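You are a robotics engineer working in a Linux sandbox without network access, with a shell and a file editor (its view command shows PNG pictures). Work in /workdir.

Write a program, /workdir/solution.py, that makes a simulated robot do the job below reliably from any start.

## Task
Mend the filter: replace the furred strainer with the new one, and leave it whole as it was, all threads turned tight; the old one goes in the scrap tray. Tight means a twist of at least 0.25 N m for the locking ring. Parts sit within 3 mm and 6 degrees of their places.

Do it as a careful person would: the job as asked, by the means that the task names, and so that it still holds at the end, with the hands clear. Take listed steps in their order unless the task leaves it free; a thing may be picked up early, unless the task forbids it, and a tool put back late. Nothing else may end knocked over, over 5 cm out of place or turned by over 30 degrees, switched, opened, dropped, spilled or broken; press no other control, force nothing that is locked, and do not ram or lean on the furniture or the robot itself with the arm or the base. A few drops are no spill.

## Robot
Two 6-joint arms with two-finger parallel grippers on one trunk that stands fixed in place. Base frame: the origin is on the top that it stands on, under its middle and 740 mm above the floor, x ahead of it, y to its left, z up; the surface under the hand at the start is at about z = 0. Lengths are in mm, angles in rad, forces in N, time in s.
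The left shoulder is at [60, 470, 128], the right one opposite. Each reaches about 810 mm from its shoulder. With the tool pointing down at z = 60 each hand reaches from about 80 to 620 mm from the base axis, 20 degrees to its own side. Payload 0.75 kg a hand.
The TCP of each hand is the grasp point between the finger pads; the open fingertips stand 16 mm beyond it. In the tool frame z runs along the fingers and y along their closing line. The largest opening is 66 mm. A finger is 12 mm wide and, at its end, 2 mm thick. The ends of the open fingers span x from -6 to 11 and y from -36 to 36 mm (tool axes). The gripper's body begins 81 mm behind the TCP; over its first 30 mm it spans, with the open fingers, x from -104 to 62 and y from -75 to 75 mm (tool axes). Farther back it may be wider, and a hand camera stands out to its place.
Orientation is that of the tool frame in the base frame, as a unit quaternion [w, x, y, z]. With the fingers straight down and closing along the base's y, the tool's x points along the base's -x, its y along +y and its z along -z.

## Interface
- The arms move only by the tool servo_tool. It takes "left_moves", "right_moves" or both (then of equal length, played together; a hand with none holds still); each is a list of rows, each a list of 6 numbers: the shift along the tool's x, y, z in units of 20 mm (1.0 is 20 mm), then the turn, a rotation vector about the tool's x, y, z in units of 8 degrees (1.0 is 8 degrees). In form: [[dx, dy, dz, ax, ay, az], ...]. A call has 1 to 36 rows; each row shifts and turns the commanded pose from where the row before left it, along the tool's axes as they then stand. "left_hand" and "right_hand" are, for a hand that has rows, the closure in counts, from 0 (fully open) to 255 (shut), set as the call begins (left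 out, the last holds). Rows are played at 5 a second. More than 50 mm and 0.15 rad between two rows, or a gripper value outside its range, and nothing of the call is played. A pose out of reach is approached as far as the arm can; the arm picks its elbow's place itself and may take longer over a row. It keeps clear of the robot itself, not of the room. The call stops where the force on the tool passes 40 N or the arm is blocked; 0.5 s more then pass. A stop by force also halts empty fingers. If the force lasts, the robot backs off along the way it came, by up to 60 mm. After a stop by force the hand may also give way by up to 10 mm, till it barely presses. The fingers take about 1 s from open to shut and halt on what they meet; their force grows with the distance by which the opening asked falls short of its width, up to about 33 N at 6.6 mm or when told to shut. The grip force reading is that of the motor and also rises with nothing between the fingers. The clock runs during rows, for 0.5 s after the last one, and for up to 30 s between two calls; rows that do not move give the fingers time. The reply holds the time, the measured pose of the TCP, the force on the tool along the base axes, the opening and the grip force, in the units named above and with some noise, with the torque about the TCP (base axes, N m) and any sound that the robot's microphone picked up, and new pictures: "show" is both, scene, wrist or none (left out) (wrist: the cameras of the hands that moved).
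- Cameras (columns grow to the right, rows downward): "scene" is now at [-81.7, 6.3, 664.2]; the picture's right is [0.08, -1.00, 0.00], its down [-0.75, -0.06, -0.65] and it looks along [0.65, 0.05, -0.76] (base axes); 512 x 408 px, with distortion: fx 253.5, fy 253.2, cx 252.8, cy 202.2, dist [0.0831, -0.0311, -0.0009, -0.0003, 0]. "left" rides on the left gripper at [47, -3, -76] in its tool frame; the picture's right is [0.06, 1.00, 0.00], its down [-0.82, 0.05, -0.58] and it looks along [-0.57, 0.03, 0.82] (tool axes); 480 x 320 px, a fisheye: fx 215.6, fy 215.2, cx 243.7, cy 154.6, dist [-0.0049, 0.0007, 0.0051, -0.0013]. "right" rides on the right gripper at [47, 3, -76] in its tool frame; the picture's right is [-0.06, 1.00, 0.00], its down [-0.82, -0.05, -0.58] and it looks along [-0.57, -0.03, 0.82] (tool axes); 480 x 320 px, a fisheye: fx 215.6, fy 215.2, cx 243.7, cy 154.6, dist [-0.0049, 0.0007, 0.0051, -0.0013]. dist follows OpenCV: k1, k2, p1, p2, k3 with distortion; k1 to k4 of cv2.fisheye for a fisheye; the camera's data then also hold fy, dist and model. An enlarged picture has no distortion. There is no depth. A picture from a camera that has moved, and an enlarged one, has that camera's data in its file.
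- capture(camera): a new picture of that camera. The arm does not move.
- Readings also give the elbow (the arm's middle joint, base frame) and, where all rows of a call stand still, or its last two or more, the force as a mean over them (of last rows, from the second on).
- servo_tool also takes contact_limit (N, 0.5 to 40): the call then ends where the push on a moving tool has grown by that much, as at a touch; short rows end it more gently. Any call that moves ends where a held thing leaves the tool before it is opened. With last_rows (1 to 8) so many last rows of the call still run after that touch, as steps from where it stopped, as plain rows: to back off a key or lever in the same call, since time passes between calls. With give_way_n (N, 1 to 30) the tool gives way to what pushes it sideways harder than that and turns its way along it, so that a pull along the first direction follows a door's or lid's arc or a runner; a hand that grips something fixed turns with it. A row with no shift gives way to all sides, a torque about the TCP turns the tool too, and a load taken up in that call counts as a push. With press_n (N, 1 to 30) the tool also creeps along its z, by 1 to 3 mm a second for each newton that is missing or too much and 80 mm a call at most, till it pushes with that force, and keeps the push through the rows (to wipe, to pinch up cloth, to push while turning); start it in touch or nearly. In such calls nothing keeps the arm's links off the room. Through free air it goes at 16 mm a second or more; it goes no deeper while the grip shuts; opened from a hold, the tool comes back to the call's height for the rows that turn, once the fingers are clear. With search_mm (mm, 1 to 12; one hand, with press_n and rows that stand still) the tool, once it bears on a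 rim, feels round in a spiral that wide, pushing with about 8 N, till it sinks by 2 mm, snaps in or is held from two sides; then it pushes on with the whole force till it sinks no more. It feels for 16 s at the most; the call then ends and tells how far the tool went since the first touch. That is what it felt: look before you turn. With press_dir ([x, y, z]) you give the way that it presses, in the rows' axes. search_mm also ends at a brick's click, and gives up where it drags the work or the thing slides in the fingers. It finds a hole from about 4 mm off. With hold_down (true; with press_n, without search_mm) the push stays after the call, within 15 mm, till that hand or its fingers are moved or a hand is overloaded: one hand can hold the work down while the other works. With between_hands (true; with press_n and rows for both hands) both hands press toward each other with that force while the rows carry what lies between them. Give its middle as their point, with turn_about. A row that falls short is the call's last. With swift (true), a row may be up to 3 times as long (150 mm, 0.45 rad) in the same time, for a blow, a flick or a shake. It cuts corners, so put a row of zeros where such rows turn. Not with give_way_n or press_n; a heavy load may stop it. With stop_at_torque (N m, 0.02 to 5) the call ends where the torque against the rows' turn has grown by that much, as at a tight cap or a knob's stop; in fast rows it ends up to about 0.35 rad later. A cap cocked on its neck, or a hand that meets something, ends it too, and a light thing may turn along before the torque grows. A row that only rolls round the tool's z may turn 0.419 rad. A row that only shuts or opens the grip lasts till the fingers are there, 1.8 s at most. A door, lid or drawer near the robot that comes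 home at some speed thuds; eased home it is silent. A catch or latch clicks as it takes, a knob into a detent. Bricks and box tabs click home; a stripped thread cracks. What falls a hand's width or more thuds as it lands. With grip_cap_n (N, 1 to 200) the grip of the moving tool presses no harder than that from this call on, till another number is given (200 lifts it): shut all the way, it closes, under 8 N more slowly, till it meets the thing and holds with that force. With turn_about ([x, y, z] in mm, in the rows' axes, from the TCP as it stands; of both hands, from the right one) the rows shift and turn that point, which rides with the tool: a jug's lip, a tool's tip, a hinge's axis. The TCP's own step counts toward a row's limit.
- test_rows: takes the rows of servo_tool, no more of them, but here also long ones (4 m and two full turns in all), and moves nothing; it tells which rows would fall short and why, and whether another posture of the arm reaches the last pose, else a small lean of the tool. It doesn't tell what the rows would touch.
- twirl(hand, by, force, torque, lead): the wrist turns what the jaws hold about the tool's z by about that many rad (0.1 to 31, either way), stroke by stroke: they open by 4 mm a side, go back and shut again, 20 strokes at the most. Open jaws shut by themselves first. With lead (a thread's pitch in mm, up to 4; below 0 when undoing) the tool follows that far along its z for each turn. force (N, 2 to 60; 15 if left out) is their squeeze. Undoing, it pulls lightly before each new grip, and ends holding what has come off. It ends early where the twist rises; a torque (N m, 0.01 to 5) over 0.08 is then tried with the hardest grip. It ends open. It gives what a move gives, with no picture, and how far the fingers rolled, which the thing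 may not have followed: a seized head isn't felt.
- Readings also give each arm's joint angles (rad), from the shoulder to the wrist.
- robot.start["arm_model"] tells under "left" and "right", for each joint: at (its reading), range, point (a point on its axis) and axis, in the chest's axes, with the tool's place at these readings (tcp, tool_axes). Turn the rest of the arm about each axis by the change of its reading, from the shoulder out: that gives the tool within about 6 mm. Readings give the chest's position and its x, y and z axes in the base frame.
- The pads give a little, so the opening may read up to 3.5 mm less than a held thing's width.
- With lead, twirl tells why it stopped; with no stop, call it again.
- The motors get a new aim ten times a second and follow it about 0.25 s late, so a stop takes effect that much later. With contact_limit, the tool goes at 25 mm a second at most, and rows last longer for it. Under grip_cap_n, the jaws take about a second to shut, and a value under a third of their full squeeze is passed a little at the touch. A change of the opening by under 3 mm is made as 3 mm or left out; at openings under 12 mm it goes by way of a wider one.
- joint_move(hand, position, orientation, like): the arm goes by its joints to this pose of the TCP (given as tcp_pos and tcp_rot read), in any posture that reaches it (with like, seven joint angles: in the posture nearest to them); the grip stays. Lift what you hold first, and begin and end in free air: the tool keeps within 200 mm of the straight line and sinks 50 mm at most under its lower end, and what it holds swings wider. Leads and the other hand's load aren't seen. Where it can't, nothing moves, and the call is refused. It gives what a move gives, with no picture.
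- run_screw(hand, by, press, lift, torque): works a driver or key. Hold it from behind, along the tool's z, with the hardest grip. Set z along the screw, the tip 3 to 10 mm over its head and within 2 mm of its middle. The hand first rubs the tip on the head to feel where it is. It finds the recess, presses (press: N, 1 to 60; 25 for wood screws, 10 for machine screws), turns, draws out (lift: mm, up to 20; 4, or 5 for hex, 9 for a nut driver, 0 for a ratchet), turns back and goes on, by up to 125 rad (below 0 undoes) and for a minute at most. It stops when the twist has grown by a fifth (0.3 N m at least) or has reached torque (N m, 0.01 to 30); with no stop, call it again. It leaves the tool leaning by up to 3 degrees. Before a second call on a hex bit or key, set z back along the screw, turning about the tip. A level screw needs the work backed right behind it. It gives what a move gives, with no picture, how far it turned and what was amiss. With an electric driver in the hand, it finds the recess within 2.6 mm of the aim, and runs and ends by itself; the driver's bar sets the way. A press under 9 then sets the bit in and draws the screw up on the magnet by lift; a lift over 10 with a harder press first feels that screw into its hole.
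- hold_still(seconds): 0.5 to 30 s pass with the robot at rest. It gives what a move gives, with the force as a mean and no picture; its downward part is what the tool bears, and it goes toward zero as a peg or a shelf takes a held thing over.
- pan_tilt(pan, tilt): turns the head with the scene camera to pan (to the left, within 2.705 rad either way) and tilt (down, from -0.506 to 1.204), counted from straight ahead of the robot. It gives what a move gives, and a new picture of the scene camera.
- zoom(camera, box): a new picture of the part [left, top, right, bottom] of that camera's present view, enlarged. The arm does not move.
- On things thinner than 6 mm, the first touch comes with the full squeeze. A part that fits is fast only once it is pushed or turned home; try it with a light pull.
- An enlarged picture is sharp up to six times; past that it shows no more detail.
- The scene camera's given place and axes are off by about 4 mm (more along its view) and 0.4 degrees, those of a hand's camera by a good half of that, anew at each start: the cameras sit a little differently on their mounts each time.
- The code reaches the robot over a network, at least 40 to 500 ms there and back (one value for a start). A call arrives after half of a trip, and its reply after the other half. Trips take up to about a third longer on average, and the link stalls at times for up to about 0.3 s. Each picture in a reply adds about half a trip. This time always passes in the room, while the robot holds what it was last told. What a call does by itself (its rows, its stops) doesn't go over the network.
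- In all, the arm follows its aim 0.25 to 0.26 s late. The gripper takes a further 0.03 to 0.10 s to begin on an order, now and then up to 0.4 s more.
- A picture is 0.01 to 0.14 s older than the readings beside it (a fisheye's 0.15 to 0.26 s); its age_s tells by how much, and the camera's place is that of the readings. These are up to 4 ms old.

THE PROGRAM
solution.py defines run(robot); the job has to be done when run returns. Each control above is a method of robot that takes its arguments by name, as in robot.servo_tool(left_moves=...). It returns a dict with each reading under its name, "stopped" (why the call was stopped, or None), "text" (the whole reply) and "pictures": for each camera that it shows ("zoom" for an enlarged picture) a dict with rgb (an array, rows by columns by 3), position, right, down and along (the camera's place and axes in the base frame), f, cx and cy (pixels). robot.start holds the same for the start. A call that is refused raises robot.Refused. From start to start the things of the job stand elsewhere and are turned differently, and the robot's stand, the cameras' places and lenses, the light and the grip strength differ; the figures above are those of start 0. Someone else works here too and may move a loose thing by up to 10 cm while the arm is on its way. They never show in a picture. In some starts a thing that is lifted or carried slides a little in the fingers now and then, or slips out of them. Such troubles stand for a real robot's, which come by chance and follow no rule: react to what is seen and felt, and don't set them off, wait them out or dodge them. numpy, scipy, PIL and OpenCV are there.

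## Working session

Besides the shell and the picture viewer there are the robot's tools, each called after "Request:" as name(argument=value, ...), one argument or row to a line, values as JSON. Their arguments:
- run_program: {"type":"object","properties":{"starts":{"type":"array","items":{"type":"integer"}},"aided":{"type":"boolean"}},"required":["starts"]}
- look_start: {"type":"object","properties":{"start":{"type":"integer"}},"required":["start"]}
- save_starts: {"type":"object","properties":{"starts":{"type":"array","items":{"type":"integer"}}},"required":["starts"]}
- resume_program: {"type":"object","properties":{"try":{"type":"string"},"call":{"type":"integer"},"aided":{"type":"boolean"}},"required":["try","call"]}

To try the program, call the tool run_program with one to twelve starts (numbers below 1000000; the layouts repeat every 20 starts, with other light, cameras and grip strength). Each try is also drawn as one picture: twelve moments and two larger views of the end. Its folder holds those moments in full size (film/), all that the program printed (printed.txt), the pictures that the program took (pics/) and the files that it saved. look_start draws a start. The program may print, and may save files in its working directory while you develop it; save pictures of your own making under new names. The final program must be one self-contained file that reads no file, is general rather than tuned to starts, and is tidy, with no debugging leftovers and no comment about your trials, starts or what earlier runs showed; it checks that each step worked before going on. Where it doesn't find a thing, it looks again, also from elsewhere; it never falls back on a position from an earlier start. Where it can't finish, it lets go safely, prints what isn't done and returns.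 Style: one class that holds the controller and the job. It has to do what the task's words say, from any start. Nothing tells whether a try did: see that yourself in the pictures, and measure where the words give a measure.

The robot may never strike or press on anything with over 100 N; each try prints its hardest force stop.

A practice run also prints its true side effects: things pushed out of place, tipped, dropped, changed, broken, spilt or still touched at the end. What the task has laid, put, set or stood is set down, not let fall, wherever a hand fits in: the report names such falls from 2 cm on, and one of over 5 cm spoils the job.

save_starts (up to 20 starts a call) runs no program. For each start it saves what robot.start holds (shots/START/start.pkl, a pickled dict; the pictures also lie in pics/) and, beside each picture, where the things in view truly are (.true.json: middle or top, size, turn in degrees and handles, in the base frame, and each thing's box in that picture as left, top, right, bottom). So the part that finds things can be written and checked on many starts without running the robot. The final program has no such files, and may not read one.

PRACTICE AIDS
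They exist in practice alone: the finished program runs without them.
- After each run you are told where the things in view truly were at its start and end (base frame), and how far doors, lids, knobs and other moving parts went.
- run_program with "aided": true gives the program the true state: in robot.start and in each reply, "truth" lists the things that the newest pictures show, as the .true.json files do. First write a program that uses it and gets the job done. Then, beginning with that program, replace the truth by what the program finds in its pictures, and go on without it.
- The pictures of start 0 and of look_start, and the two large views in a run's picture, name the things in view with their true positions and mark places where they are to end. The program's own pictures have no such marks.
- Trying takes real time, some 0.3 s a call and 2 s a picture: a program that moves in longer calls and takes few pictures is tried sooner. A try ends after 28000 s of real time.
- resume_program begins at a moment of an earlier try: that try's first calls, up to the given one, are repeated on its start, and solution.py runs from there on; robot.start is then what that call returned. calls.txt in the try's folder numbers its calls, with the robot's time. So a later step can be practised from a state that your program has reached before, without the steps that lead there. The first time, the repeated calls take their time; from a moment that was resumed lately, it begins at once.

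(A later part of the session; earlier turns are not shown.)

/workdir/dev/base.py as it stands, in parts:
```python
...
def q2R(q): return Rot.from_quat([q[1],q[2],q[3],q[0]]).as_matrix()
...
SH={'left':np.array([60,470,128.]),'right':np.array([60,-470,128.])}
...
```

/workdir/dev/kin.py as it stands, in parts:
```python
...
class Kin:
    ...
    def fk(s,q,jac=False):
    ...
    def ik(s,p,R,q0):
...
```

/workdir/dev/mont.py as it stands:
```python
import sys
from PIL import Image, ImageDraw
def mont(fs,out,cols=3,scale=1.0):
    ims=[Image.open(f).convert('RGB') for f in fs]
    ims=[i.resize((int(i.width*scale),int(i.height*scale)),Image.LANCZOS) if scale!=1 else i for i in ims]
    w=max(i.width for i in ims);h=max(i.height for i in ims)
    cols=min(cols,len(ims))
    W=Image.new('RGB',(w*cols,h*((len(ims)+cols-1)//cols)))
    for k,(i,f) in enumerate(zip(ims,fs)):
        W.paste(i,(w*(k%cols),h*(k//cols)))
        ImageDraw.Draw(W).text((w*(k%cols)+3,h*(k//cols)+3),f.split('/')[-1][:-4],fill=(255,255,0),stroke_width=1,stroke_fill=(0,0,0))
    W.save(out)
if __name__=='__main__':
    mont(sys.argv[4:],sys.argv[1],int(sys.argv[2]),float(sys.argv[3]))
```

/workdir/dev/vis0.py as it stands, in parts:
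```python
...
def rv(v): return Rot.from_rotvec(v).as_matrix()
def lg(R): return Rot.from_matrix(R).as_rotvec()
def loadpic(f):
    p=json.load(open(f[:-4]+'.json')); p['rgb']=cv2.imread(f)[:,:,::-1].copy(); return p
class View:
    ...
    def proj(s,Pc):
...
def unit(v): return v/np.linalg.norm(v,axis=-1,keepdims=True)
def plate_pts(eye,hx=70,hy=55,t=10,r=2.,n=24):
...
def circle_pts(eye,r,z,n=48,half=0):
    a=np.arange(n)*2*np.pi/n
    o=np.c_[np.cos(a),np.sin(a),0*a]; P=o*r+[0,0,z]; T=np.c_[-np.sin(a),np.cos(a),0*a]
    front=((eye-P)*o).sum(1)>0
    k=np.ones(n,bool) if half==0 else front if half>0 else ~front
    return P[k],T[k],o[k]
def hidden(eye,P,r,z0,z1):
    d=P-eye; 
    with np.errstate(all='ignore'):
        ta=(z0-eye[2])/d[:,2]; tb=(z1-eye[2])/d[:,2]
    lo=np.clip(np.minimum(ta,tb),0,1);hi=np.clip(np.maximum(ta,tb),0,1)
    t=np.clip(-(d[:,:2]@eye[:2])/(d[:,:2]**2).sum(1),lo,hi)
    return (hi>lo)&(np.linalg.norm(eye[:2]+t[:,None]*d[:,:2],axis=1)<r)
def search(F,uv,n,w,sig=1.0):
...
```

```bash
cd /workdir; cp /tmp/a.py /dev/null; cat > dev/fit0.py <<'EOF'
from vis0 import *
def fit(v,c,yaw,T=10,rr=2,cap=(13,142),draw=None,ws=(60,30,15,8,4,3,3),hx=70,hy=55):
    R0=rv([0,0,yaw]);p0=np.r_[c,0.]
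    im=cv2.GaussianBlur(v.im,(0,0),.6)
    F=(im[...,2]-im[...,1])/(im.sum(2)+30)*3
    Rc=v.R.T@R0;pc=v.R.T@(p0-v.p)
    sc=v.f[0]/550
    for w in ws:
        eye=-Rc.T@pc
        P,Tg,N=plate_pts(eye,t=T,r=rr,hx=hx,hy=hy)
        k=~(hidden(eye,P,24,50,155)|hidden(eye,P,32,10,66)); P,Tg,N=P[k],Tg[k],N[k]
        if w<=15 and cap:
            a,b,c_=circle_pts(eye,cap[0],cap[1],half=-1); P=np.r_[P,a];Tg=np.r_[Tg,b];N=np.r_[N,c_]
        pr=lambda P,R=Rc,p=pc: v.proj(P@R.T+p)
        uv=pr(P);t=unit(pr(P+.1*Tg)-uv);n=np.c_[-t[:,1],t[:,0]];n*=np.sign(((pr(P+.1*N)-uv)*n).sum(1))[:,None]
        k=(uv>4).all(1)&(uv<np.array(F.shape[::-1])-4).all(1);P,uv,n=P[k],uv[k],n[k]
        off,st=search(F,uv,n,max(2,int(w*sc)));tg=uv+off[:,None]*n
        k=st>0.008;P,n,tg=P[k],n[k],tg[k]
        def res(x):
            r=((pr(P,Rc@rv(x[3:]/100),pc+x[:3])-tg)*n).sum(1)
            return np.r_[r,x*(.3 if w>15 else .01)]
        o=least_squares(res,np.zeros(6),loss='cauchy',f_scale=max(.4,w*sc/10))
        Rc,pc=Rc@rv(o.x[3:]/100),pc+o.x[:3]
    r=o.fun[:-6]
    if draw:
        I=cv2.resize(v.rgb[:,:,::-1],None,fx=2,fy=2,interpolation=cv2.INTER_CUBIC)
        for q in v.proj(P@Rc.T+pc): cv2.circle(I,tuple(int(x) for x in (q*2+.5).round()),2,(0,0,255),-1)
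        for q in tg: cv2.circle(I,tuple(int(x) for x in (q*2+.5).round()),1,(0,255,0),-1)
        cv2.imwrite(draw,I)
    Rw=R0@Rc.T; pw=p0-Rw@pc
    return pw,Rw,np.median(np.abs(r)),len(r),np.mean(np.minimum(r*r,1))
EOF
cat > /tmp/a.py <<'EOF'
import sys,glob; sys.path.insert(0,'dev')
from base import *; from kin import *; from fit0 import *
L=pickle.load(open('runs/006_start6/log.pkl','rb'))
last=None;n=0;out=[]
for w,r,c in L:
    if 'left_tcp_pos' in r: last=r
    if w[0]=='zoom' and w[1]['box']!=[130,80,360,260]:
        h=w[1]['camera'];K=Kin(L[0][1],h)
        v=View(r['pictures']['zoom']);n+=1
        pw,Rw,m,k,_=fit(v,[272,-14],np.radians(-104),draw='/tmp/g%02d.png'%n)
        p=np.array(last[h+'_tcp_pos']);R=q2R(last[h+'_tcp_rot'])
        D=Rw@v.R.T; pt=pw+D@(p-v.p); Rt=D@R
        q=K.ik(p,R,np.array(last[h+'_joint angles'])[J])[0]; qt,e=K.ik(pt,Rt,q)
        print(n,h[0],'q',q,'dp',(pt-p).round(1),'dr',np.degrees(lg(D)).round(1),'dq',((qt-q)*1000).round(),round(m,2),k)
EOF
python3 /tmp/a.py
```

```text
1 r q [ 1.14  0.52  0.94 -0.    1.68  0.01] dp [ 1.7 -2.1  0.9] dr [-2.1  0.3  2.4] dq [ -0.  29. -52. -12.  58. -45.] 0.06 95
2 r q [ 1.14  0.53  0.92 -0.    1.69  1.2 ] dp [ 6.1 -0.4  0.6] dr [-2.   0.3  2.4] dq [ -7.  45. -78. -11.  66. -52.] 0.08 104
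3 r q [ 1.14  0.54  0.91 -0.01  1.69  2.4 ] dp [ 9.2 -3.9  1.1] dr [-1.9  0.1  2.5] dq [-15.  33. -59. -13.  56. -60.] 0.11 75
4 r q [ 1.14  0.54  0.92 -0.    1.68 -1.19] dp [ 1.3 -6.5  0.8] dr [-2.2  0.2  2.5] dq [ -2.  10. -18. -14.  45. -47.] 0.06 99
5 r q [ 1.14  0.54  0.92 -0.01  1.69 -2.39] dp [ 5.7 -8.8  1.2] dr [-2.1  0.1  2.4] dq [-12.   6. -14. -14.  41. -56.] 0.06 96
6 r q [ 1.14  0.16  1.47 -0.01  1.52 -0.  ] dp [ 2.1 -1.   2. ] dr [-2.6  0.5  2.6] dq [  0.  30. -47. -12.  61. -45.] 0.09 105
7 r q [ 1.14  0.33  1.53 -0.01  1.27  0.  ] dp [ 0.8 -3.3  1.1] dr [-1.8 -0.   2.7] dq [  1.   8. -16. -14.  36. -42.] 0.13 96
8 r q [ 1.14  0.54  0.91 -0.01  1.69  0.  ] dp [ 1.5 -2.1  1. ] dr [-2.1  0.3  2.4] dq [  0.  30. -53. -11.  59. -45.] 0.05 95
9 r q [ 1.14  0.28  1.35 -0.01  1.18  0.  ] dp [ 1.5 -2.4 -1.1] dr [-2.5 -0.5  2.5] dq [ -1.  19. -31. -11.  48. -46.] 0.07 67
10 r q [ 1.14  0.08  1.76 -0.01  0.95  0.01] dp [ 1.6 -2.  -0.3] dr [-2.9 -0.3  2.6] dq [ -1.  20. -35. -10.  58. -48.] 0.15 103
11 r q [ 1.14 -0.05  2.06 -0.03  0.44  0.03] dp [ 1.5 -2.1 -3.4] dr [-2.9 -1.3  2.4] dq [ -2.  12. -18. -11.  42. -51.] 0.1 70
12 r q [ 1.14 -0.04  2.22 -0.03  0.25  0.03] dp [-0.3 -2.7 -2.9] dr [-2.5 -1.1  2.4] dq [ -2.   4. -10.   7.  37. -64.] 0.08 82
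13 r q [ 0.8   0.01  1.88  0.71  0.93 -1.28] dp [-3.  -3.5 -1. ] dr [-0.9 -0.7  3.5] dq [ -4.   6. -12. -14.  43. -45.] 0.06 65
14 r q [ 1.48  0.02  1.87 -0.72  0.93  1.29] dp [ 5.1 -0.9  1.1] dr [-3.  -1.9  1. ] dq [ -1.  15. -21. -14.  37. -49.] 0.09 72
15 r q [ 1.15  0.16  1.19 -0.01  1.78  0.02] dp [ 2.2 -0.4  1.6] dr [-2.5  0.4  2.3] dq [  1.  35. -54. -13.  60. -44.] 0.07 96
16 r q [ 1.15 -0.05  2.   -0.01  1.19  0.02] dp [ 1.6 -4.   0.8] dr [-1.7  0.4  2.9] dq [ -5.   9. -12.  -7.  34. -53.] 0.1 100
17 l q [ 1.16  0.68  0.67 -0.01  1.79  0.  ] dp [-2.4 -5.   0.7] dr [-1.1 -0.6 -0.6] dq [  8.  -3.   3.  -1. -21.  -3.] 0.09 87
18 l q [ 1.16  0.69  0.66 -0.01  1.8  -1.2 ] dp [-2.7 -4.   0.8] dr [-1.3 -0.5 -0.7] dq [  7. -14.  22.   2. -32.  -5.] 0.06 82
19 l q [ 1.16  0.7   0.64 -0.    1.8  -2.4 ] dp [-1.9 -3.7  1.3] dr [-1.2 -0.2 -0.7] dq [  4.  -9.  13.   6. -24.  -6.] 0.12 106
20 l q [1.16 0.7  0.64 0.   1.81 1.19] dp [-1.7 -4.9  0.9] dr [-0.9 -0.4 -0.7] dq [  7.   4. -11.   0. -11.  -6.] 0.09 98
21 l q [ 1.16  0.7   0.64 -0.    1.81  2.39] dp [-1.  -4.7  1.1] dr [-1.  -0.2 -0.6] dq [  4.   6. -16.   3.  -8.  -7.] 0.08 86
22 l q [ 1.16  0.25  1.34 -0.01  1.55  0.  ] dp [-1.7 -5.1  2.9] dr [-0.9 -0.7 -0.5] dq [ 10.   0. -10.  -4.  -9.   2.] 0.11 91
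23 l q [ 1.16  0.42  1.39 -0.    1.32 -0.  ] dp [-1.7 -6.4  2.5] dr [-0.8 -0.3 -0.8] dq [  8.   5. -17.   1.  -4.  -5.] 0.22 82
24 l q [ 1.16  0.69  0.64 -0.    1.81  0.  ] dp [-2.3 -4.9  1.1] dr [-1.1 -0.6 -0.7] dq [  8.  -5.   5.  -1. -23.  -4.] 0.1 86
25 l q [ 1.16  0.37  1.21 -0.01  1.23 -0.  ] dp [-2.1 -5.4  2.7] dr [-1.  -0.6 -0.5] dq [  9.   1.  -5.  -3. -16.  -1.] 0.07 63
26 l q [ 1.16  0.16  1.65 -0.    0.97 -0.  ] dp [-2.9 -4.9  3.4] dr [-1.2 -0.8 -0.5] dq [ 12.  -5.   2.  -8. -21.   6.] 0.14 74
27 l q [ 1.15  0.04  1.96  0.01  0.46 -0.02] dp [-1.8 -5.6  5.6] dr [-0.8 -0.5 -0.5] dq [  9.   1. -14.  -3.  -3.   1.] 0.16 60
28 l q [ 1.15  0.04  2.12  0.02  0.27 -0.03] dp [-3.  -4.8  5.3] dr [-0.8 -0.7 -0.5] dq [ 14.  -4.  -7. -29.  -7.  29.] 0.16 70
29 l q [ 1.48  0.09  1.79 -0.7   0.93  1.25] dp [-1.  -6.8  5. ] dr [-0.1  1.  -1.8] dq [ -9.   5. -31.  44.  -7. -63.] 0.25 77
30 l q [ 0.85  0.1   1.77  0.69  0.93 -1.24] dp [-0.5 -4.5  2.8] dr [-0.7 -1.1  0.1] dq [ 12.  -3.  -2.  -4. -22.   1.] 0.07 50
31 l q [ 1.16  0.26  1.04 -0.    1.83 -0.01] dp [-12.7   5.1  -6.1] dr [-3.3 -2.9 -0.8] dq [  35. -102.  167.  -26. -137.   17.] 0.33 95
32 l q [ 1.15  0.04  1.9  -0.    1.2  -0.01] dp [-2.3 -4.3  3.2] dr [-1.1 -0.6 -0.7] dq [ 12.  -9.  -1.  -2. -13.   1.] 0.1 95
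```

```bash
cd /workdir; ls runs/006_start6/pics/*zoom.png | sed -n '1,3p;20,22p' | xargs python3 dev/mont.py /tmp/a.png 3 1.05
```

```text
(no output)
```

View /tmp/a.png

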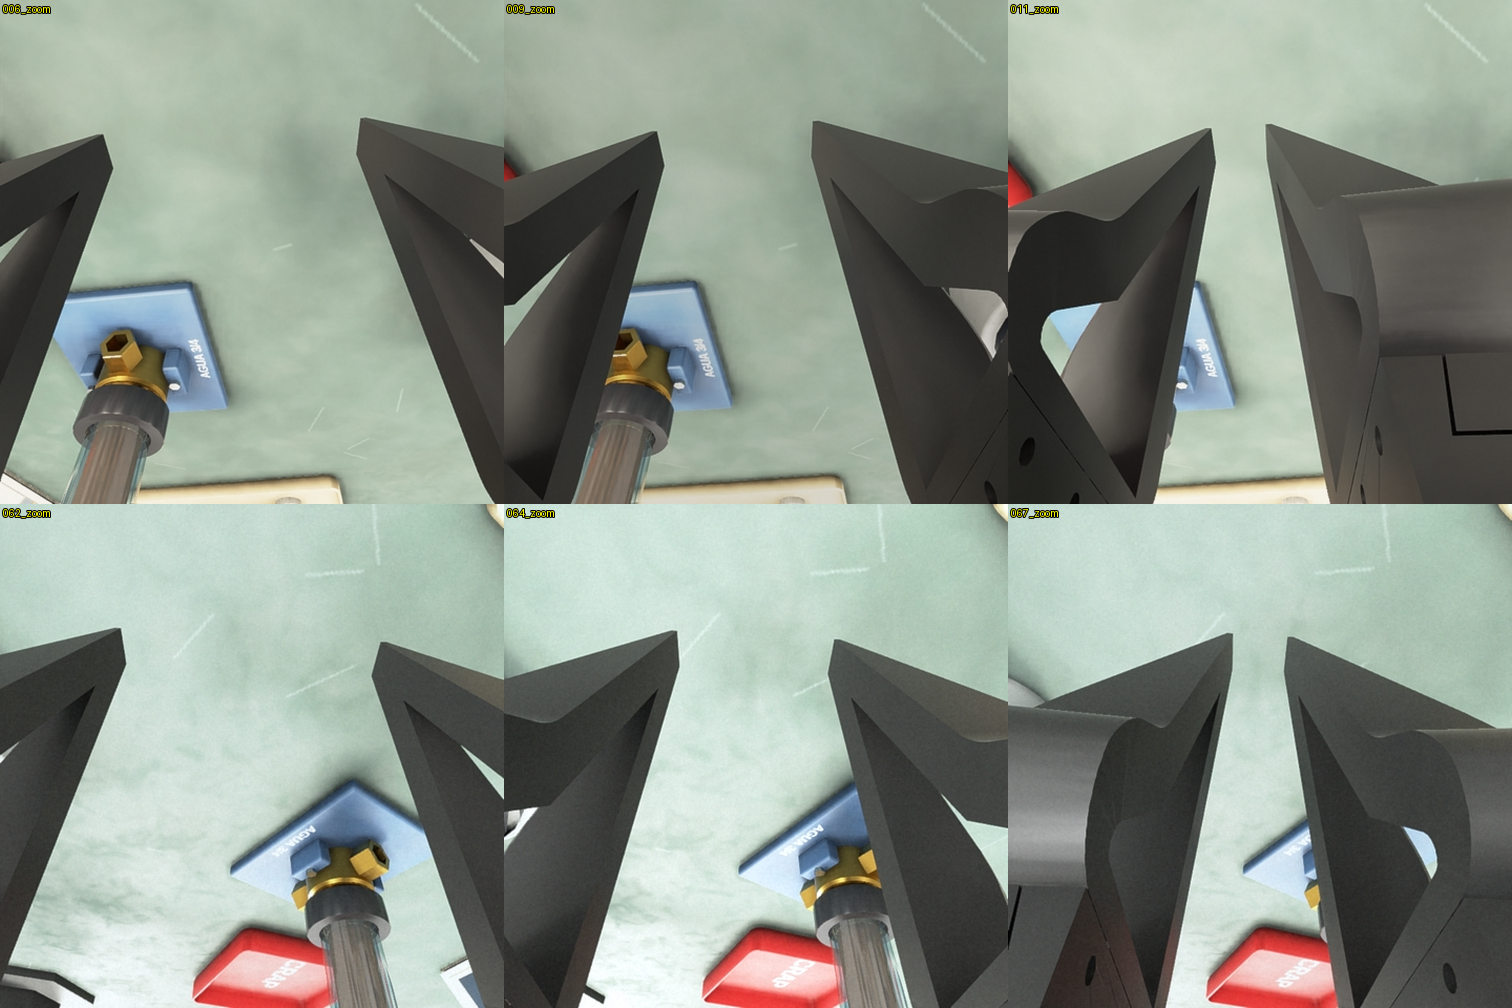

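```bash
cd /workdir; cat > /tmp/a.py <<'EOF'
import sys,glob; sys.path.insert(0,'dev')
from base import *; from kin import *; from fit0 import *
np.set_printoptions(precision=3)
M={}
for h in SH:
    ps=[];Rs=[]
    for s in range(20):
        d=pickle.load(open(f'shots/{s}/start.pkl','rb')); v=View(d['pictures'][h]); R=q2R(d[h+'_tcp_rot'])
        ps.append(R.T@(v.p-d[h+'_tcp_pos']));Rs.append(R.T@v.R)
    M[h]=(np.mean(ps,0),Rot.from_matrix(Rs).mean().as_matrix())
    print(h,M[h][0],np.std(ps,0),lg(M[h][1]),np.std([lg(r) for r in Rs],0))
pickle.dump(M,open('dev/mount.pkl','wb'))
L=pickle.load(open('runs/006_start6/log.pkl','rb'))
ops=[]
for w,r,c in L:
    if 'left_tcp_pos' in r: last=r
    if w[0]=='zoom' and w[1]['box']==[130,80,360,260]: ops.append(last[w[1]['camera']+'_opening'])
print(ops)
cams=[]
for s in (6,0,12):
    fs=sorted(glob.glob(f'runs/006_start{s}/pics/*zoom.png'))
    for h,k in(('right',0),('left',19)):
        if len(fs)>k+2: cams.append((s,h,[View(loadpic(f)) for f in fs[k:k+3]]))
print([(c[0],c[1]) for c in cams])
# shape: A(x,y,z) B(x,y,z) C(x,y) at z=-30, D(x,y) at z=15, E(x,y) at z=-5
shape=np.array([6,0,16,-6,0,16,-12,0,7,2,14,12.])
def pts(sh,op,n=14):
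    A,B=sh[:3],sh[3:6];C=np.r_[sh[6:8],-30];D=np.r_[sh[8:10],15];E=np.r_[sh[10:12],-5]
    P=[];T=[]
    for a,b,lo,hi in((A,B,.15,.85),(B,C,.08,1),(E,D,0,.95)):
        P.append(a+np.linspace(lo,hi,n)[:,None]*(b-a));T.append(np.tile(unit(b-a),(n,1)))
    P=np.vstack(P)+[0,op/2,0];T=np.vstack(T)
    return np.r_[P,P*[1,-1,1]],np.r_[T,-T*[1,-1,1]]
def pr(v,h,x,P): return v.proj((P-M[h][0]-x[:3])@(rv(x[3:]/100)@M[h][1]))
X=np.zeros((len(cams),6))
for w in (25,25,15,8,4,3,3):
    obs=[]
    for i,(s,h,vs) in enumerate(cams):
        for v,op in zip(vs,ops[:3]):
            F=np.log(cv2.GaussianBlur(v.im.mean(2),(0,0),.6)+40)
            P,T=pts(shape,op);uv=pr(v,h,X[i],P);t=unit(pr(v,h,X[i],P+.1*T)-uv);n=np.c_[t[:,1],-t[:,0]]
            if n[3,0]>0: n=-n
            n0=n
            off,st=search(-v.im.mean(2),uv,n if False else n*np.sign(-n[20,0]),w); n=n*np.sign(-n[20,0])
            obs.append((i,v,op,uv+off[:,None]*n,n,(st>5)&(uv>4).all(1)&(uv<476).all(1)))
    def res(z):
        sh=z[:12];Xs=z[12:].reshape(-1,6);r=[]
        for i,v,op,tg,n,k in obs: r.append((((pr(v,cams[i][1],Xs[i],pts(sh,op)[0])-tg)*n).sum(1))[k])
        return np.concatenate(r+[(Xs*[.03,.03,.03,.5,.5,.5]).ravel(),[(sh[2]-16)*10,(sh[5]-16)*10]])
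    o=least_squares(res,np.r_[shape,X.ravel()],loss='cauchy',f_scale=max(.4,w/10))
    shape=o.x[:12];X=o.x[12:].reshape(-1,6);print(w,np.median(np.abs(o.fun)),shape)
print(X)
ims=[]
for i,v,op,tg,n,k in obs[:6]:
    I=v.rgb[:,:,::-1].copy()
    for q in pr(v,cams[i][1],X[i],pts(shape,op)[0]): cv2.circle(I,tuple(int(x) for x in q.round()),2,(0,0,255),-1)
    ims.append(I[60:420])
cv2.imwrite('/tmp/a.png',np.vstack([np.hstack(ims[:3]),np.hstack(ims[3:])]))
pickle.dump((shape,X),open('/tmp/fing.pkl','wb'))
EOF
python3 /tmp/a.py
```

```text
left [ 47.095  -2.775 -75.646] [0.246 0.346 0.169] [-0.49  -0.461  1.459] [0.001 0.001 0.001]
right [ 47.026   2.741 -75.993] [0.557 0.506 0.214] [-0.469 -0.497  1.575] [0.001 0.001 0.001]
[65.9, 40.1, 14.1, 65.9, 40.1, 14.1]
[(6, 'right'), (6, 'left'), (0, 'right'), (0, 'left'), (12, 'right')]
25 0.35157635626932304 [-3710.55     -3.922    16.       -7.04      0.334    16.002   -18.923     2.785    16.718    13.358    21.472    23.774]
25 0.1444719653349023 [-3520.206   231.547    16.       -4.216     1.142    16.003   -22.405     6.552     7.373     1.087     9.937    12.075]
15 0.1010509102542656 [-3051.035  -112.775    16.       -7.857     1.778    16.      -24.966     6.615    10.81     10.904    14.443    20.357]
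8 0.10051952356828409 [  270.563 -7644.609    16.      -17.736     4.472    16.      -34.671     9.235    16.789    23.041    20.435    32.389]
4 0.10983363521891353 [  337.899 -7053.635    16.       -0.853    -0.363    16.      -17.984     4.512     7.518     5.588    19.078    -3.342]
3 0.07960012302189931 [  337.899 -7053.627    16.       -1.233    -0.217    16.      -18.167     4.53    197.406    59.492   -99.76    -36.297]
3 0.07902988167786296 [-29072979.839 -26862680.813        16.           -0.633        -0.365        16.          -17.561         4.381       307.533        90.769       -34.399
       -16.38 ]
[[-0.693  4.447 -2.578  0.098  0.043  0.32 ]
 [ 0.555 -0.861 -1.463 -0.6   -0.35   0.403]
 [ 0.916 -0.476  1.365  0.198  0.655 -0.108]
 [-0.141  1.592 -1.61   0.046 -0.078 -0.261]
 [-0.635  0.811 -1.493 -0.044 -0.073 -0.093]]
```

View /tmp/a.png

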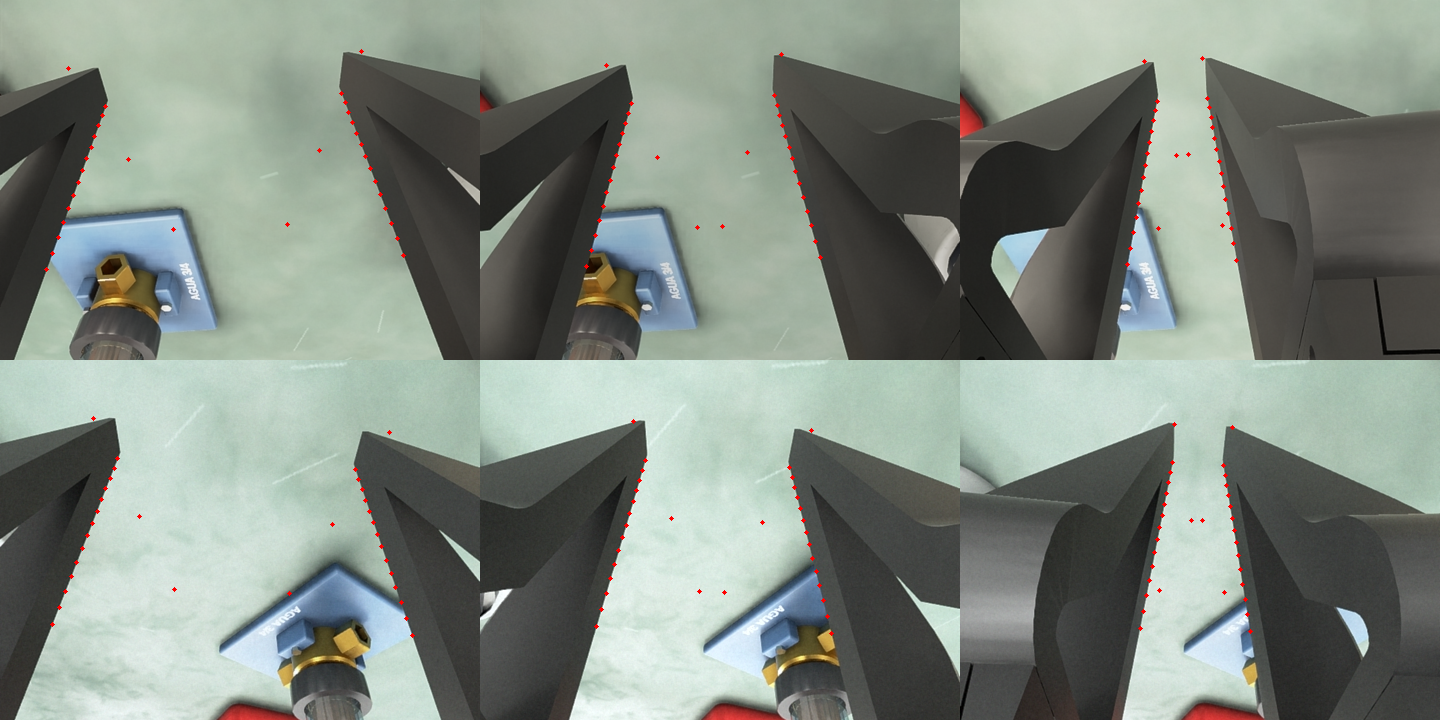

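```bash
cd /workdir; python3 - <<'EOF'
s=open('/tmp/a.py').read()
s=s.replace("X=np.zeros((len(cams),6))","""X=np.zeros((len(cams),6))
X[0,:3]=[-1,3.5,0]
vs=cams[0][2]
clicks={'A':[(103,134),(361,118),(204,128),(258,124)],'B':[(113,167),(357,153),(208,162),(259,157)]}
for k,c in clicks.items():
    c=np.array(c)/1.05
    f=lambda a: np.array([pr(v,'right',X[0],np.array([a[0],sg*(a[1]+op/2),a[2]])) for v,op in((vs[0],65.9),(vs[2],14.1)) for sg in(-1,1)]).ravel()-c.ravel()
    o=least_squares(f,[0,0,16.]);print(k,o.x,o.fun)
    shape[(0 if k=='A' else 3):][:3]=o.x
shape[6:]=[-14,3,10.5,2,14,14]
shape0=shape.copy()
""").replace("[(sh[2]-16)*10,(sh[5]-16)*10]","[(sh[2]+sh[5]-32)*10],(sh-shape0)*.05").replace("(25,25,15,8,4,3,3)","(14,14,10,8,4,3,3)").replace("for h in SH:\n    ps","for h in SH:\n    ps").replace("print(w,np.median","print(w,(np.abs(o.fun)<1).mean(),np.median")
open('/tmp/a.py','w').write(s)
EOF
python3 /tmp/a.py
```

```text
left [ 47.095  -2.775 -75.646] [0.246 0.346 0.169] [-0.49  -0.461  1.459] [0.001 0.001 0.001]
right [ 47.026   2.741 -75.993] [0.557 0.506 0.214] [-0.469 -0.497  1.575] [0.001 0.001 0.001]
[65.9, 40.1, 14.1, 65.9, 40.1, 14.1]
[(6, 'right'), (6, 'left'), (0, 'right'), (0, 'left'), (12, 'right')]
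A [ 8.889 -0.431 15.559] [ 0.853 -0.631  2.063  0.421  1.637 -0.488  0.463  0.434]
B [-0.489 -0.474 15.512] [ 0.628 -0.648  1.963 -0.04   2.131 -0.894  0.878  1.292]
14 0.9893355209187858 0.10684517596981302 [ 12.12   -0.129  16.11   -0.498  -0.24   15.891 -17.159   4.414   9.53    2.245  13.632   9.824]
14 0.9928853754940712 0.11714262839241467 [  5.387  -0.19   15.967   0.753  -0.233  16.033 -16.212   4.526  10.759   2.169  14.749  10.847]
10 0.9969064191802011 0.10468721651781626 [  8.442  -0.149  16.007   0.205  -0.221  15.993 -16.707   4.521  10.233   2.156  14.196  10.994]
8 0.9976762199845082 0.10619934447309534 [  9.374  -0.149  16.056   0.054  -0.225  15.944 -16.881   4.525  10.074   2.126  14.018  11.005]
4 0.9992248062015504 0.10315127464683335 [  9.469  -0.15   16.057   0.016  -0.225  15.943 -16.951   4.532  10.018   2.195  13.969  11.022]
3 0.9992248062015504 0.10350536252178472 [  8.899  -0.155  16.056   0.121  -0.226  15.944 -16.847   4.532  10.123   2.197  14.074  11.023]
3 0.9992248062015504 0.10269185392602993 [  8.614  -0.158  16.049   0.172  -0.224  15.951 -16.792   4.532  10.176   2.2    14.128  11.023]
[[ 0.593  4.61  -1.037  0.188  0.065  0.498]
 [ 1.844 -1.     0.195 -0.65  -0.266  0.222]
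 [ 2.219 -0.314  2.722  0.279  0.652  0.076]
 [ 1.194  1.425 -0.249 -0.024 -0.142 -0.462]
 [ 0.675  1.023  0.028  0.066 -0.074  0.139]]
```

View /tmp/a.png

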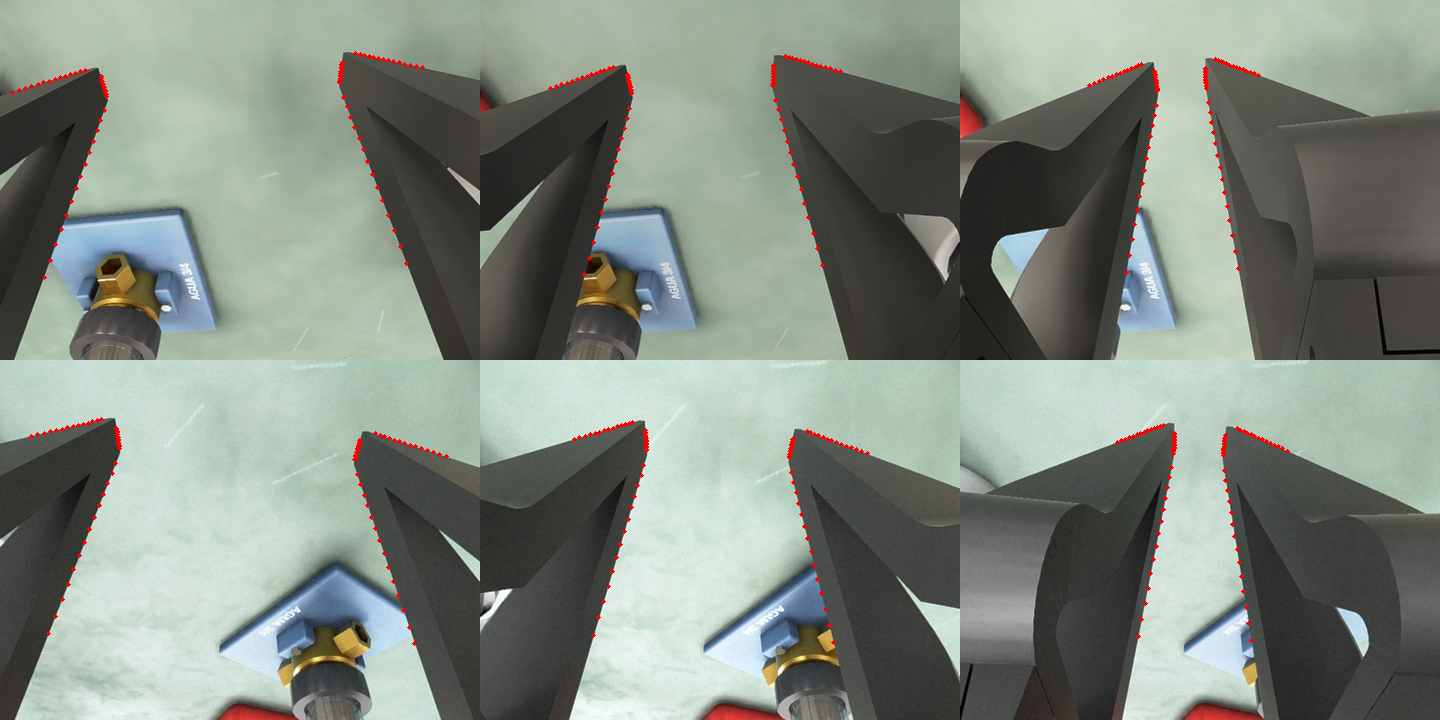

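```bash
cd /workdir; cat > /tmp/b.py <<'EOF'
import sys,glob; sys.path.insert(0,'dev')
from base import *; from kin import *; from fit0 import *
L=pickle.load(open('runs/006_start6/log.pkl','rb'))
M=pickle.load(open('dev/mount.pkl','rb'));shape,X=pickle.load(open('/tmp/fing.pkl','rb'))
last=None;n=0;out={'left':[],'right':[]}
for w,r,c in L:
    if 'left_tcp_pos' in r: last=r
    if w[0]=='zoom' and w[1]['box']!=[130,80,360,260]:
        h=w[1]['camera'];K=Kin(L[0][1],h)
        v=View(r['pictures']['zoom']);n+=1
        pw,Rw,m,k,_=fit(v,[272,-14],np.radians(-104))
        p=np.array(last[h+'_tcp_pos']);R=q2R(last[h+'_tcp_rot'])
        q=K.ik(p,R,np.array(last[h+'_joint angles'])[J])[0]
        if n!=31: out[h].append((n,q,pw,Rw,np.array(last[h+'_joint angles'])[J]))
for i,h in enumerate(('right','left')):
    K=Kin(L[0][1],h)
    def res(z):
        r=[]
        for n,q,pw,Rw,qr in out[h]:
            p,R=K.fk(q+z[:6]/1000)
            Rc=R@rv(X[i,3:]/100)@M[h][1];pc=p+R@(M[h][0]+X[i,:3]+[z[6],z[7],0])
            Rt=Rw@Rc.T@R; pt=pw-Rt@R.T@(pc-p)
            r.append(np.r_[R.T@(pt-p),np.degrees(lg(Rw@Rc.T))*2])
        return np.r_[np.ravel(r),z[:6]*.01]
    o=least_squares(res,np.zeros(8),loss='soft_l1');print(h,o.x)
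    for (n,q,*_),r in zip(out[h],o.fun[:-6].reshape(-1,6)): print(n,q,r[:3].round(1),(r[3:]/2).round(1))
EOF
python3 /tmp/b.py
```

```text
right [ -7.4   10.62 -14.73 -11.84  34.39 -58.93  -1.62  -0.5 ]
1 [ 1.14  0.52  0.94 -0.    1.68  0.01] [-1.5  0.5 -1.1] [-0.2  0.2  0. ]
2 [ 1.14  0.53  0.92 -0.    1.69  1.2 ] [-0.9  1.5 -0.7] [-0.1  0.1  0. ]
3 [ 1.14  0.54  0.91 -0.01  1.69  2.4 ] [ 0.8  1.7 -0.9] [-0.1 -0.2 -0. ]
4 [ 1.14  0.54  0.92 -0.    1.68 -1.19] [-0.6 -0.7 -0.4] [-0.4  0.1  0. ]
5 [ 1.14  0.54  0.92 -0.01  1.69 -2.39] [ 0.9 -0.1 -0.9] [-0.4 -0.  -0.1]
6 [ 1.14  0.16  1.47 -0.01  1.52 -0.  ] [-1.7 -0.4 -1.1] [-0.6  0.4 -0. ]
7 [ 1.14  0.33  1.53 -0.01  1.27  0.  ] [ 0.7  0.2 -0. ] [ 0.1 -0.1  0.1]
8 [ 1.14  0.54  0.91 -0.01  1.69  0.  ] [-1.4  0.2 -0.9] [-0.2  0.2 -0. ]
9 [ 1.14  0.28  1.35 -0.01  1.18  0.  ] [-0.6  0.5  0.1] [-0.1  0.3  0.1]
10 [ 1.14  0.08  1.76 -0.01  0.95  0.01] [-0.5 -0.2 -0.1] [-0.6  0.4  0.1]
11 [ 1.14 -0.05  2.06 -0.03  0.44  0.03] [ 1.2 -0.4  0.5] [-0.1  0.4  0.3]
12 [ 1.14 -0.04  2.22 -0.03  0.25  0.03] [ 2.3  0.2 -0.7] [0.2 0.5 0.3]
13 [ 0.8   0.01  1.88  0.71  0.93 -1.28] [0.4 0.5 0.5] [-0.3  0.5  0.2]
14 [ 1.48  0.02  1.87 -0.72  0.93  1.29] [ 1.3 -0.7 -0.1] [ 0.2 -0.1  0.3]
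15 [ 1.15  0.16  1.19 -0.01  1.78  0.02] [-2.7 -0.4 -0.2] [-0.6  0.3 -0.1]
16 [ 1.15 -0.05  2.   -0.01  1.19  0.02] [ 2.1 -1.8  1.1] [0.2 0.2 0. ]
left [  6.18  -0.53  -5.43   2.58 -12.32  -2.9   -2.12  -0.21]
17 [ 1.16  0.68  0.67 -0.01  1.79  0.  ] [0.2 0.4 1.1] [-0.2  0.1  0.1]
18 [ 1.16  0.69  0.66 -0.01  1.8  -1.2 ] [0.2 0.  0.8] [ 0.1 -0.   0. ]
19 [ 1.16  0.7   0.64 -0.    1.8  -2.4 ] [0.2 0.1 0.6] [ 0.  -0.2  0. ]
20 [1.16 0.7  0.64 0.   1.81 1.19] [-0.2  0.4  0.9] [-0.3 -0.   0.1]
21 [ 1.16  0.7   0.64 -0.    1.81  2.39] [0.1 0.3 0.5] [-0.2 -0.2  0.1]
22 [ 1.16  0.25  1.34 -0.01  1.55  0.  ] [ 0.4 -0.2 -1. ] [-0.1  0.1  0.1]
23 [ 1.16  0.42  1.39 -0.    1.32 -0.  ] [-0.6  0.1 -0.5] [0.1 0.3 0. ]
24 [ 1.16  0.69  0.64 -0.    1.81  0.  ] [0.2 0.3 0.8] [-0.2  0.1  0. ]
25 [ 1.16  0.37  1.21 -0.01  1.23 -0.  ] [0.1 0.4 0.4] [-0.1  0.1 -0. ]
26 [ 1.16  0.16  1.65 -0.    0.97 -0.  ] [ 0.6 -0.4 -0.8] [-0.2 -0.1  0.1]
27 [ 1.15  0.04  1.96  0.01  0.46 -0.02] [-1.2 -0.  -0.8] [ 0.1  0.3 -0.1]
28 [ 1.15  0.04  2.12  0.02  0.27 -0.03] [-0.2 -1.1 -1.5] [ 0.1  0.  -0.1]
29 [ 1.48  0.09  1.79 -0.7   0.93  1.25] [-3.9  0.1 -0.2] [ 0.6  1.2 -0.9]
30 [ 0.85  0.1   1.77  0.69  0.93 -1.24] [-0.1  0.   0.6] [ 0.1 -0.1  0. ]
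32 [ 1.15  0.04  1.9  -0.    1.2  -0.01] [ 1.7 -0.8 -1.5] [-0.2  0.1 -0.1]
```

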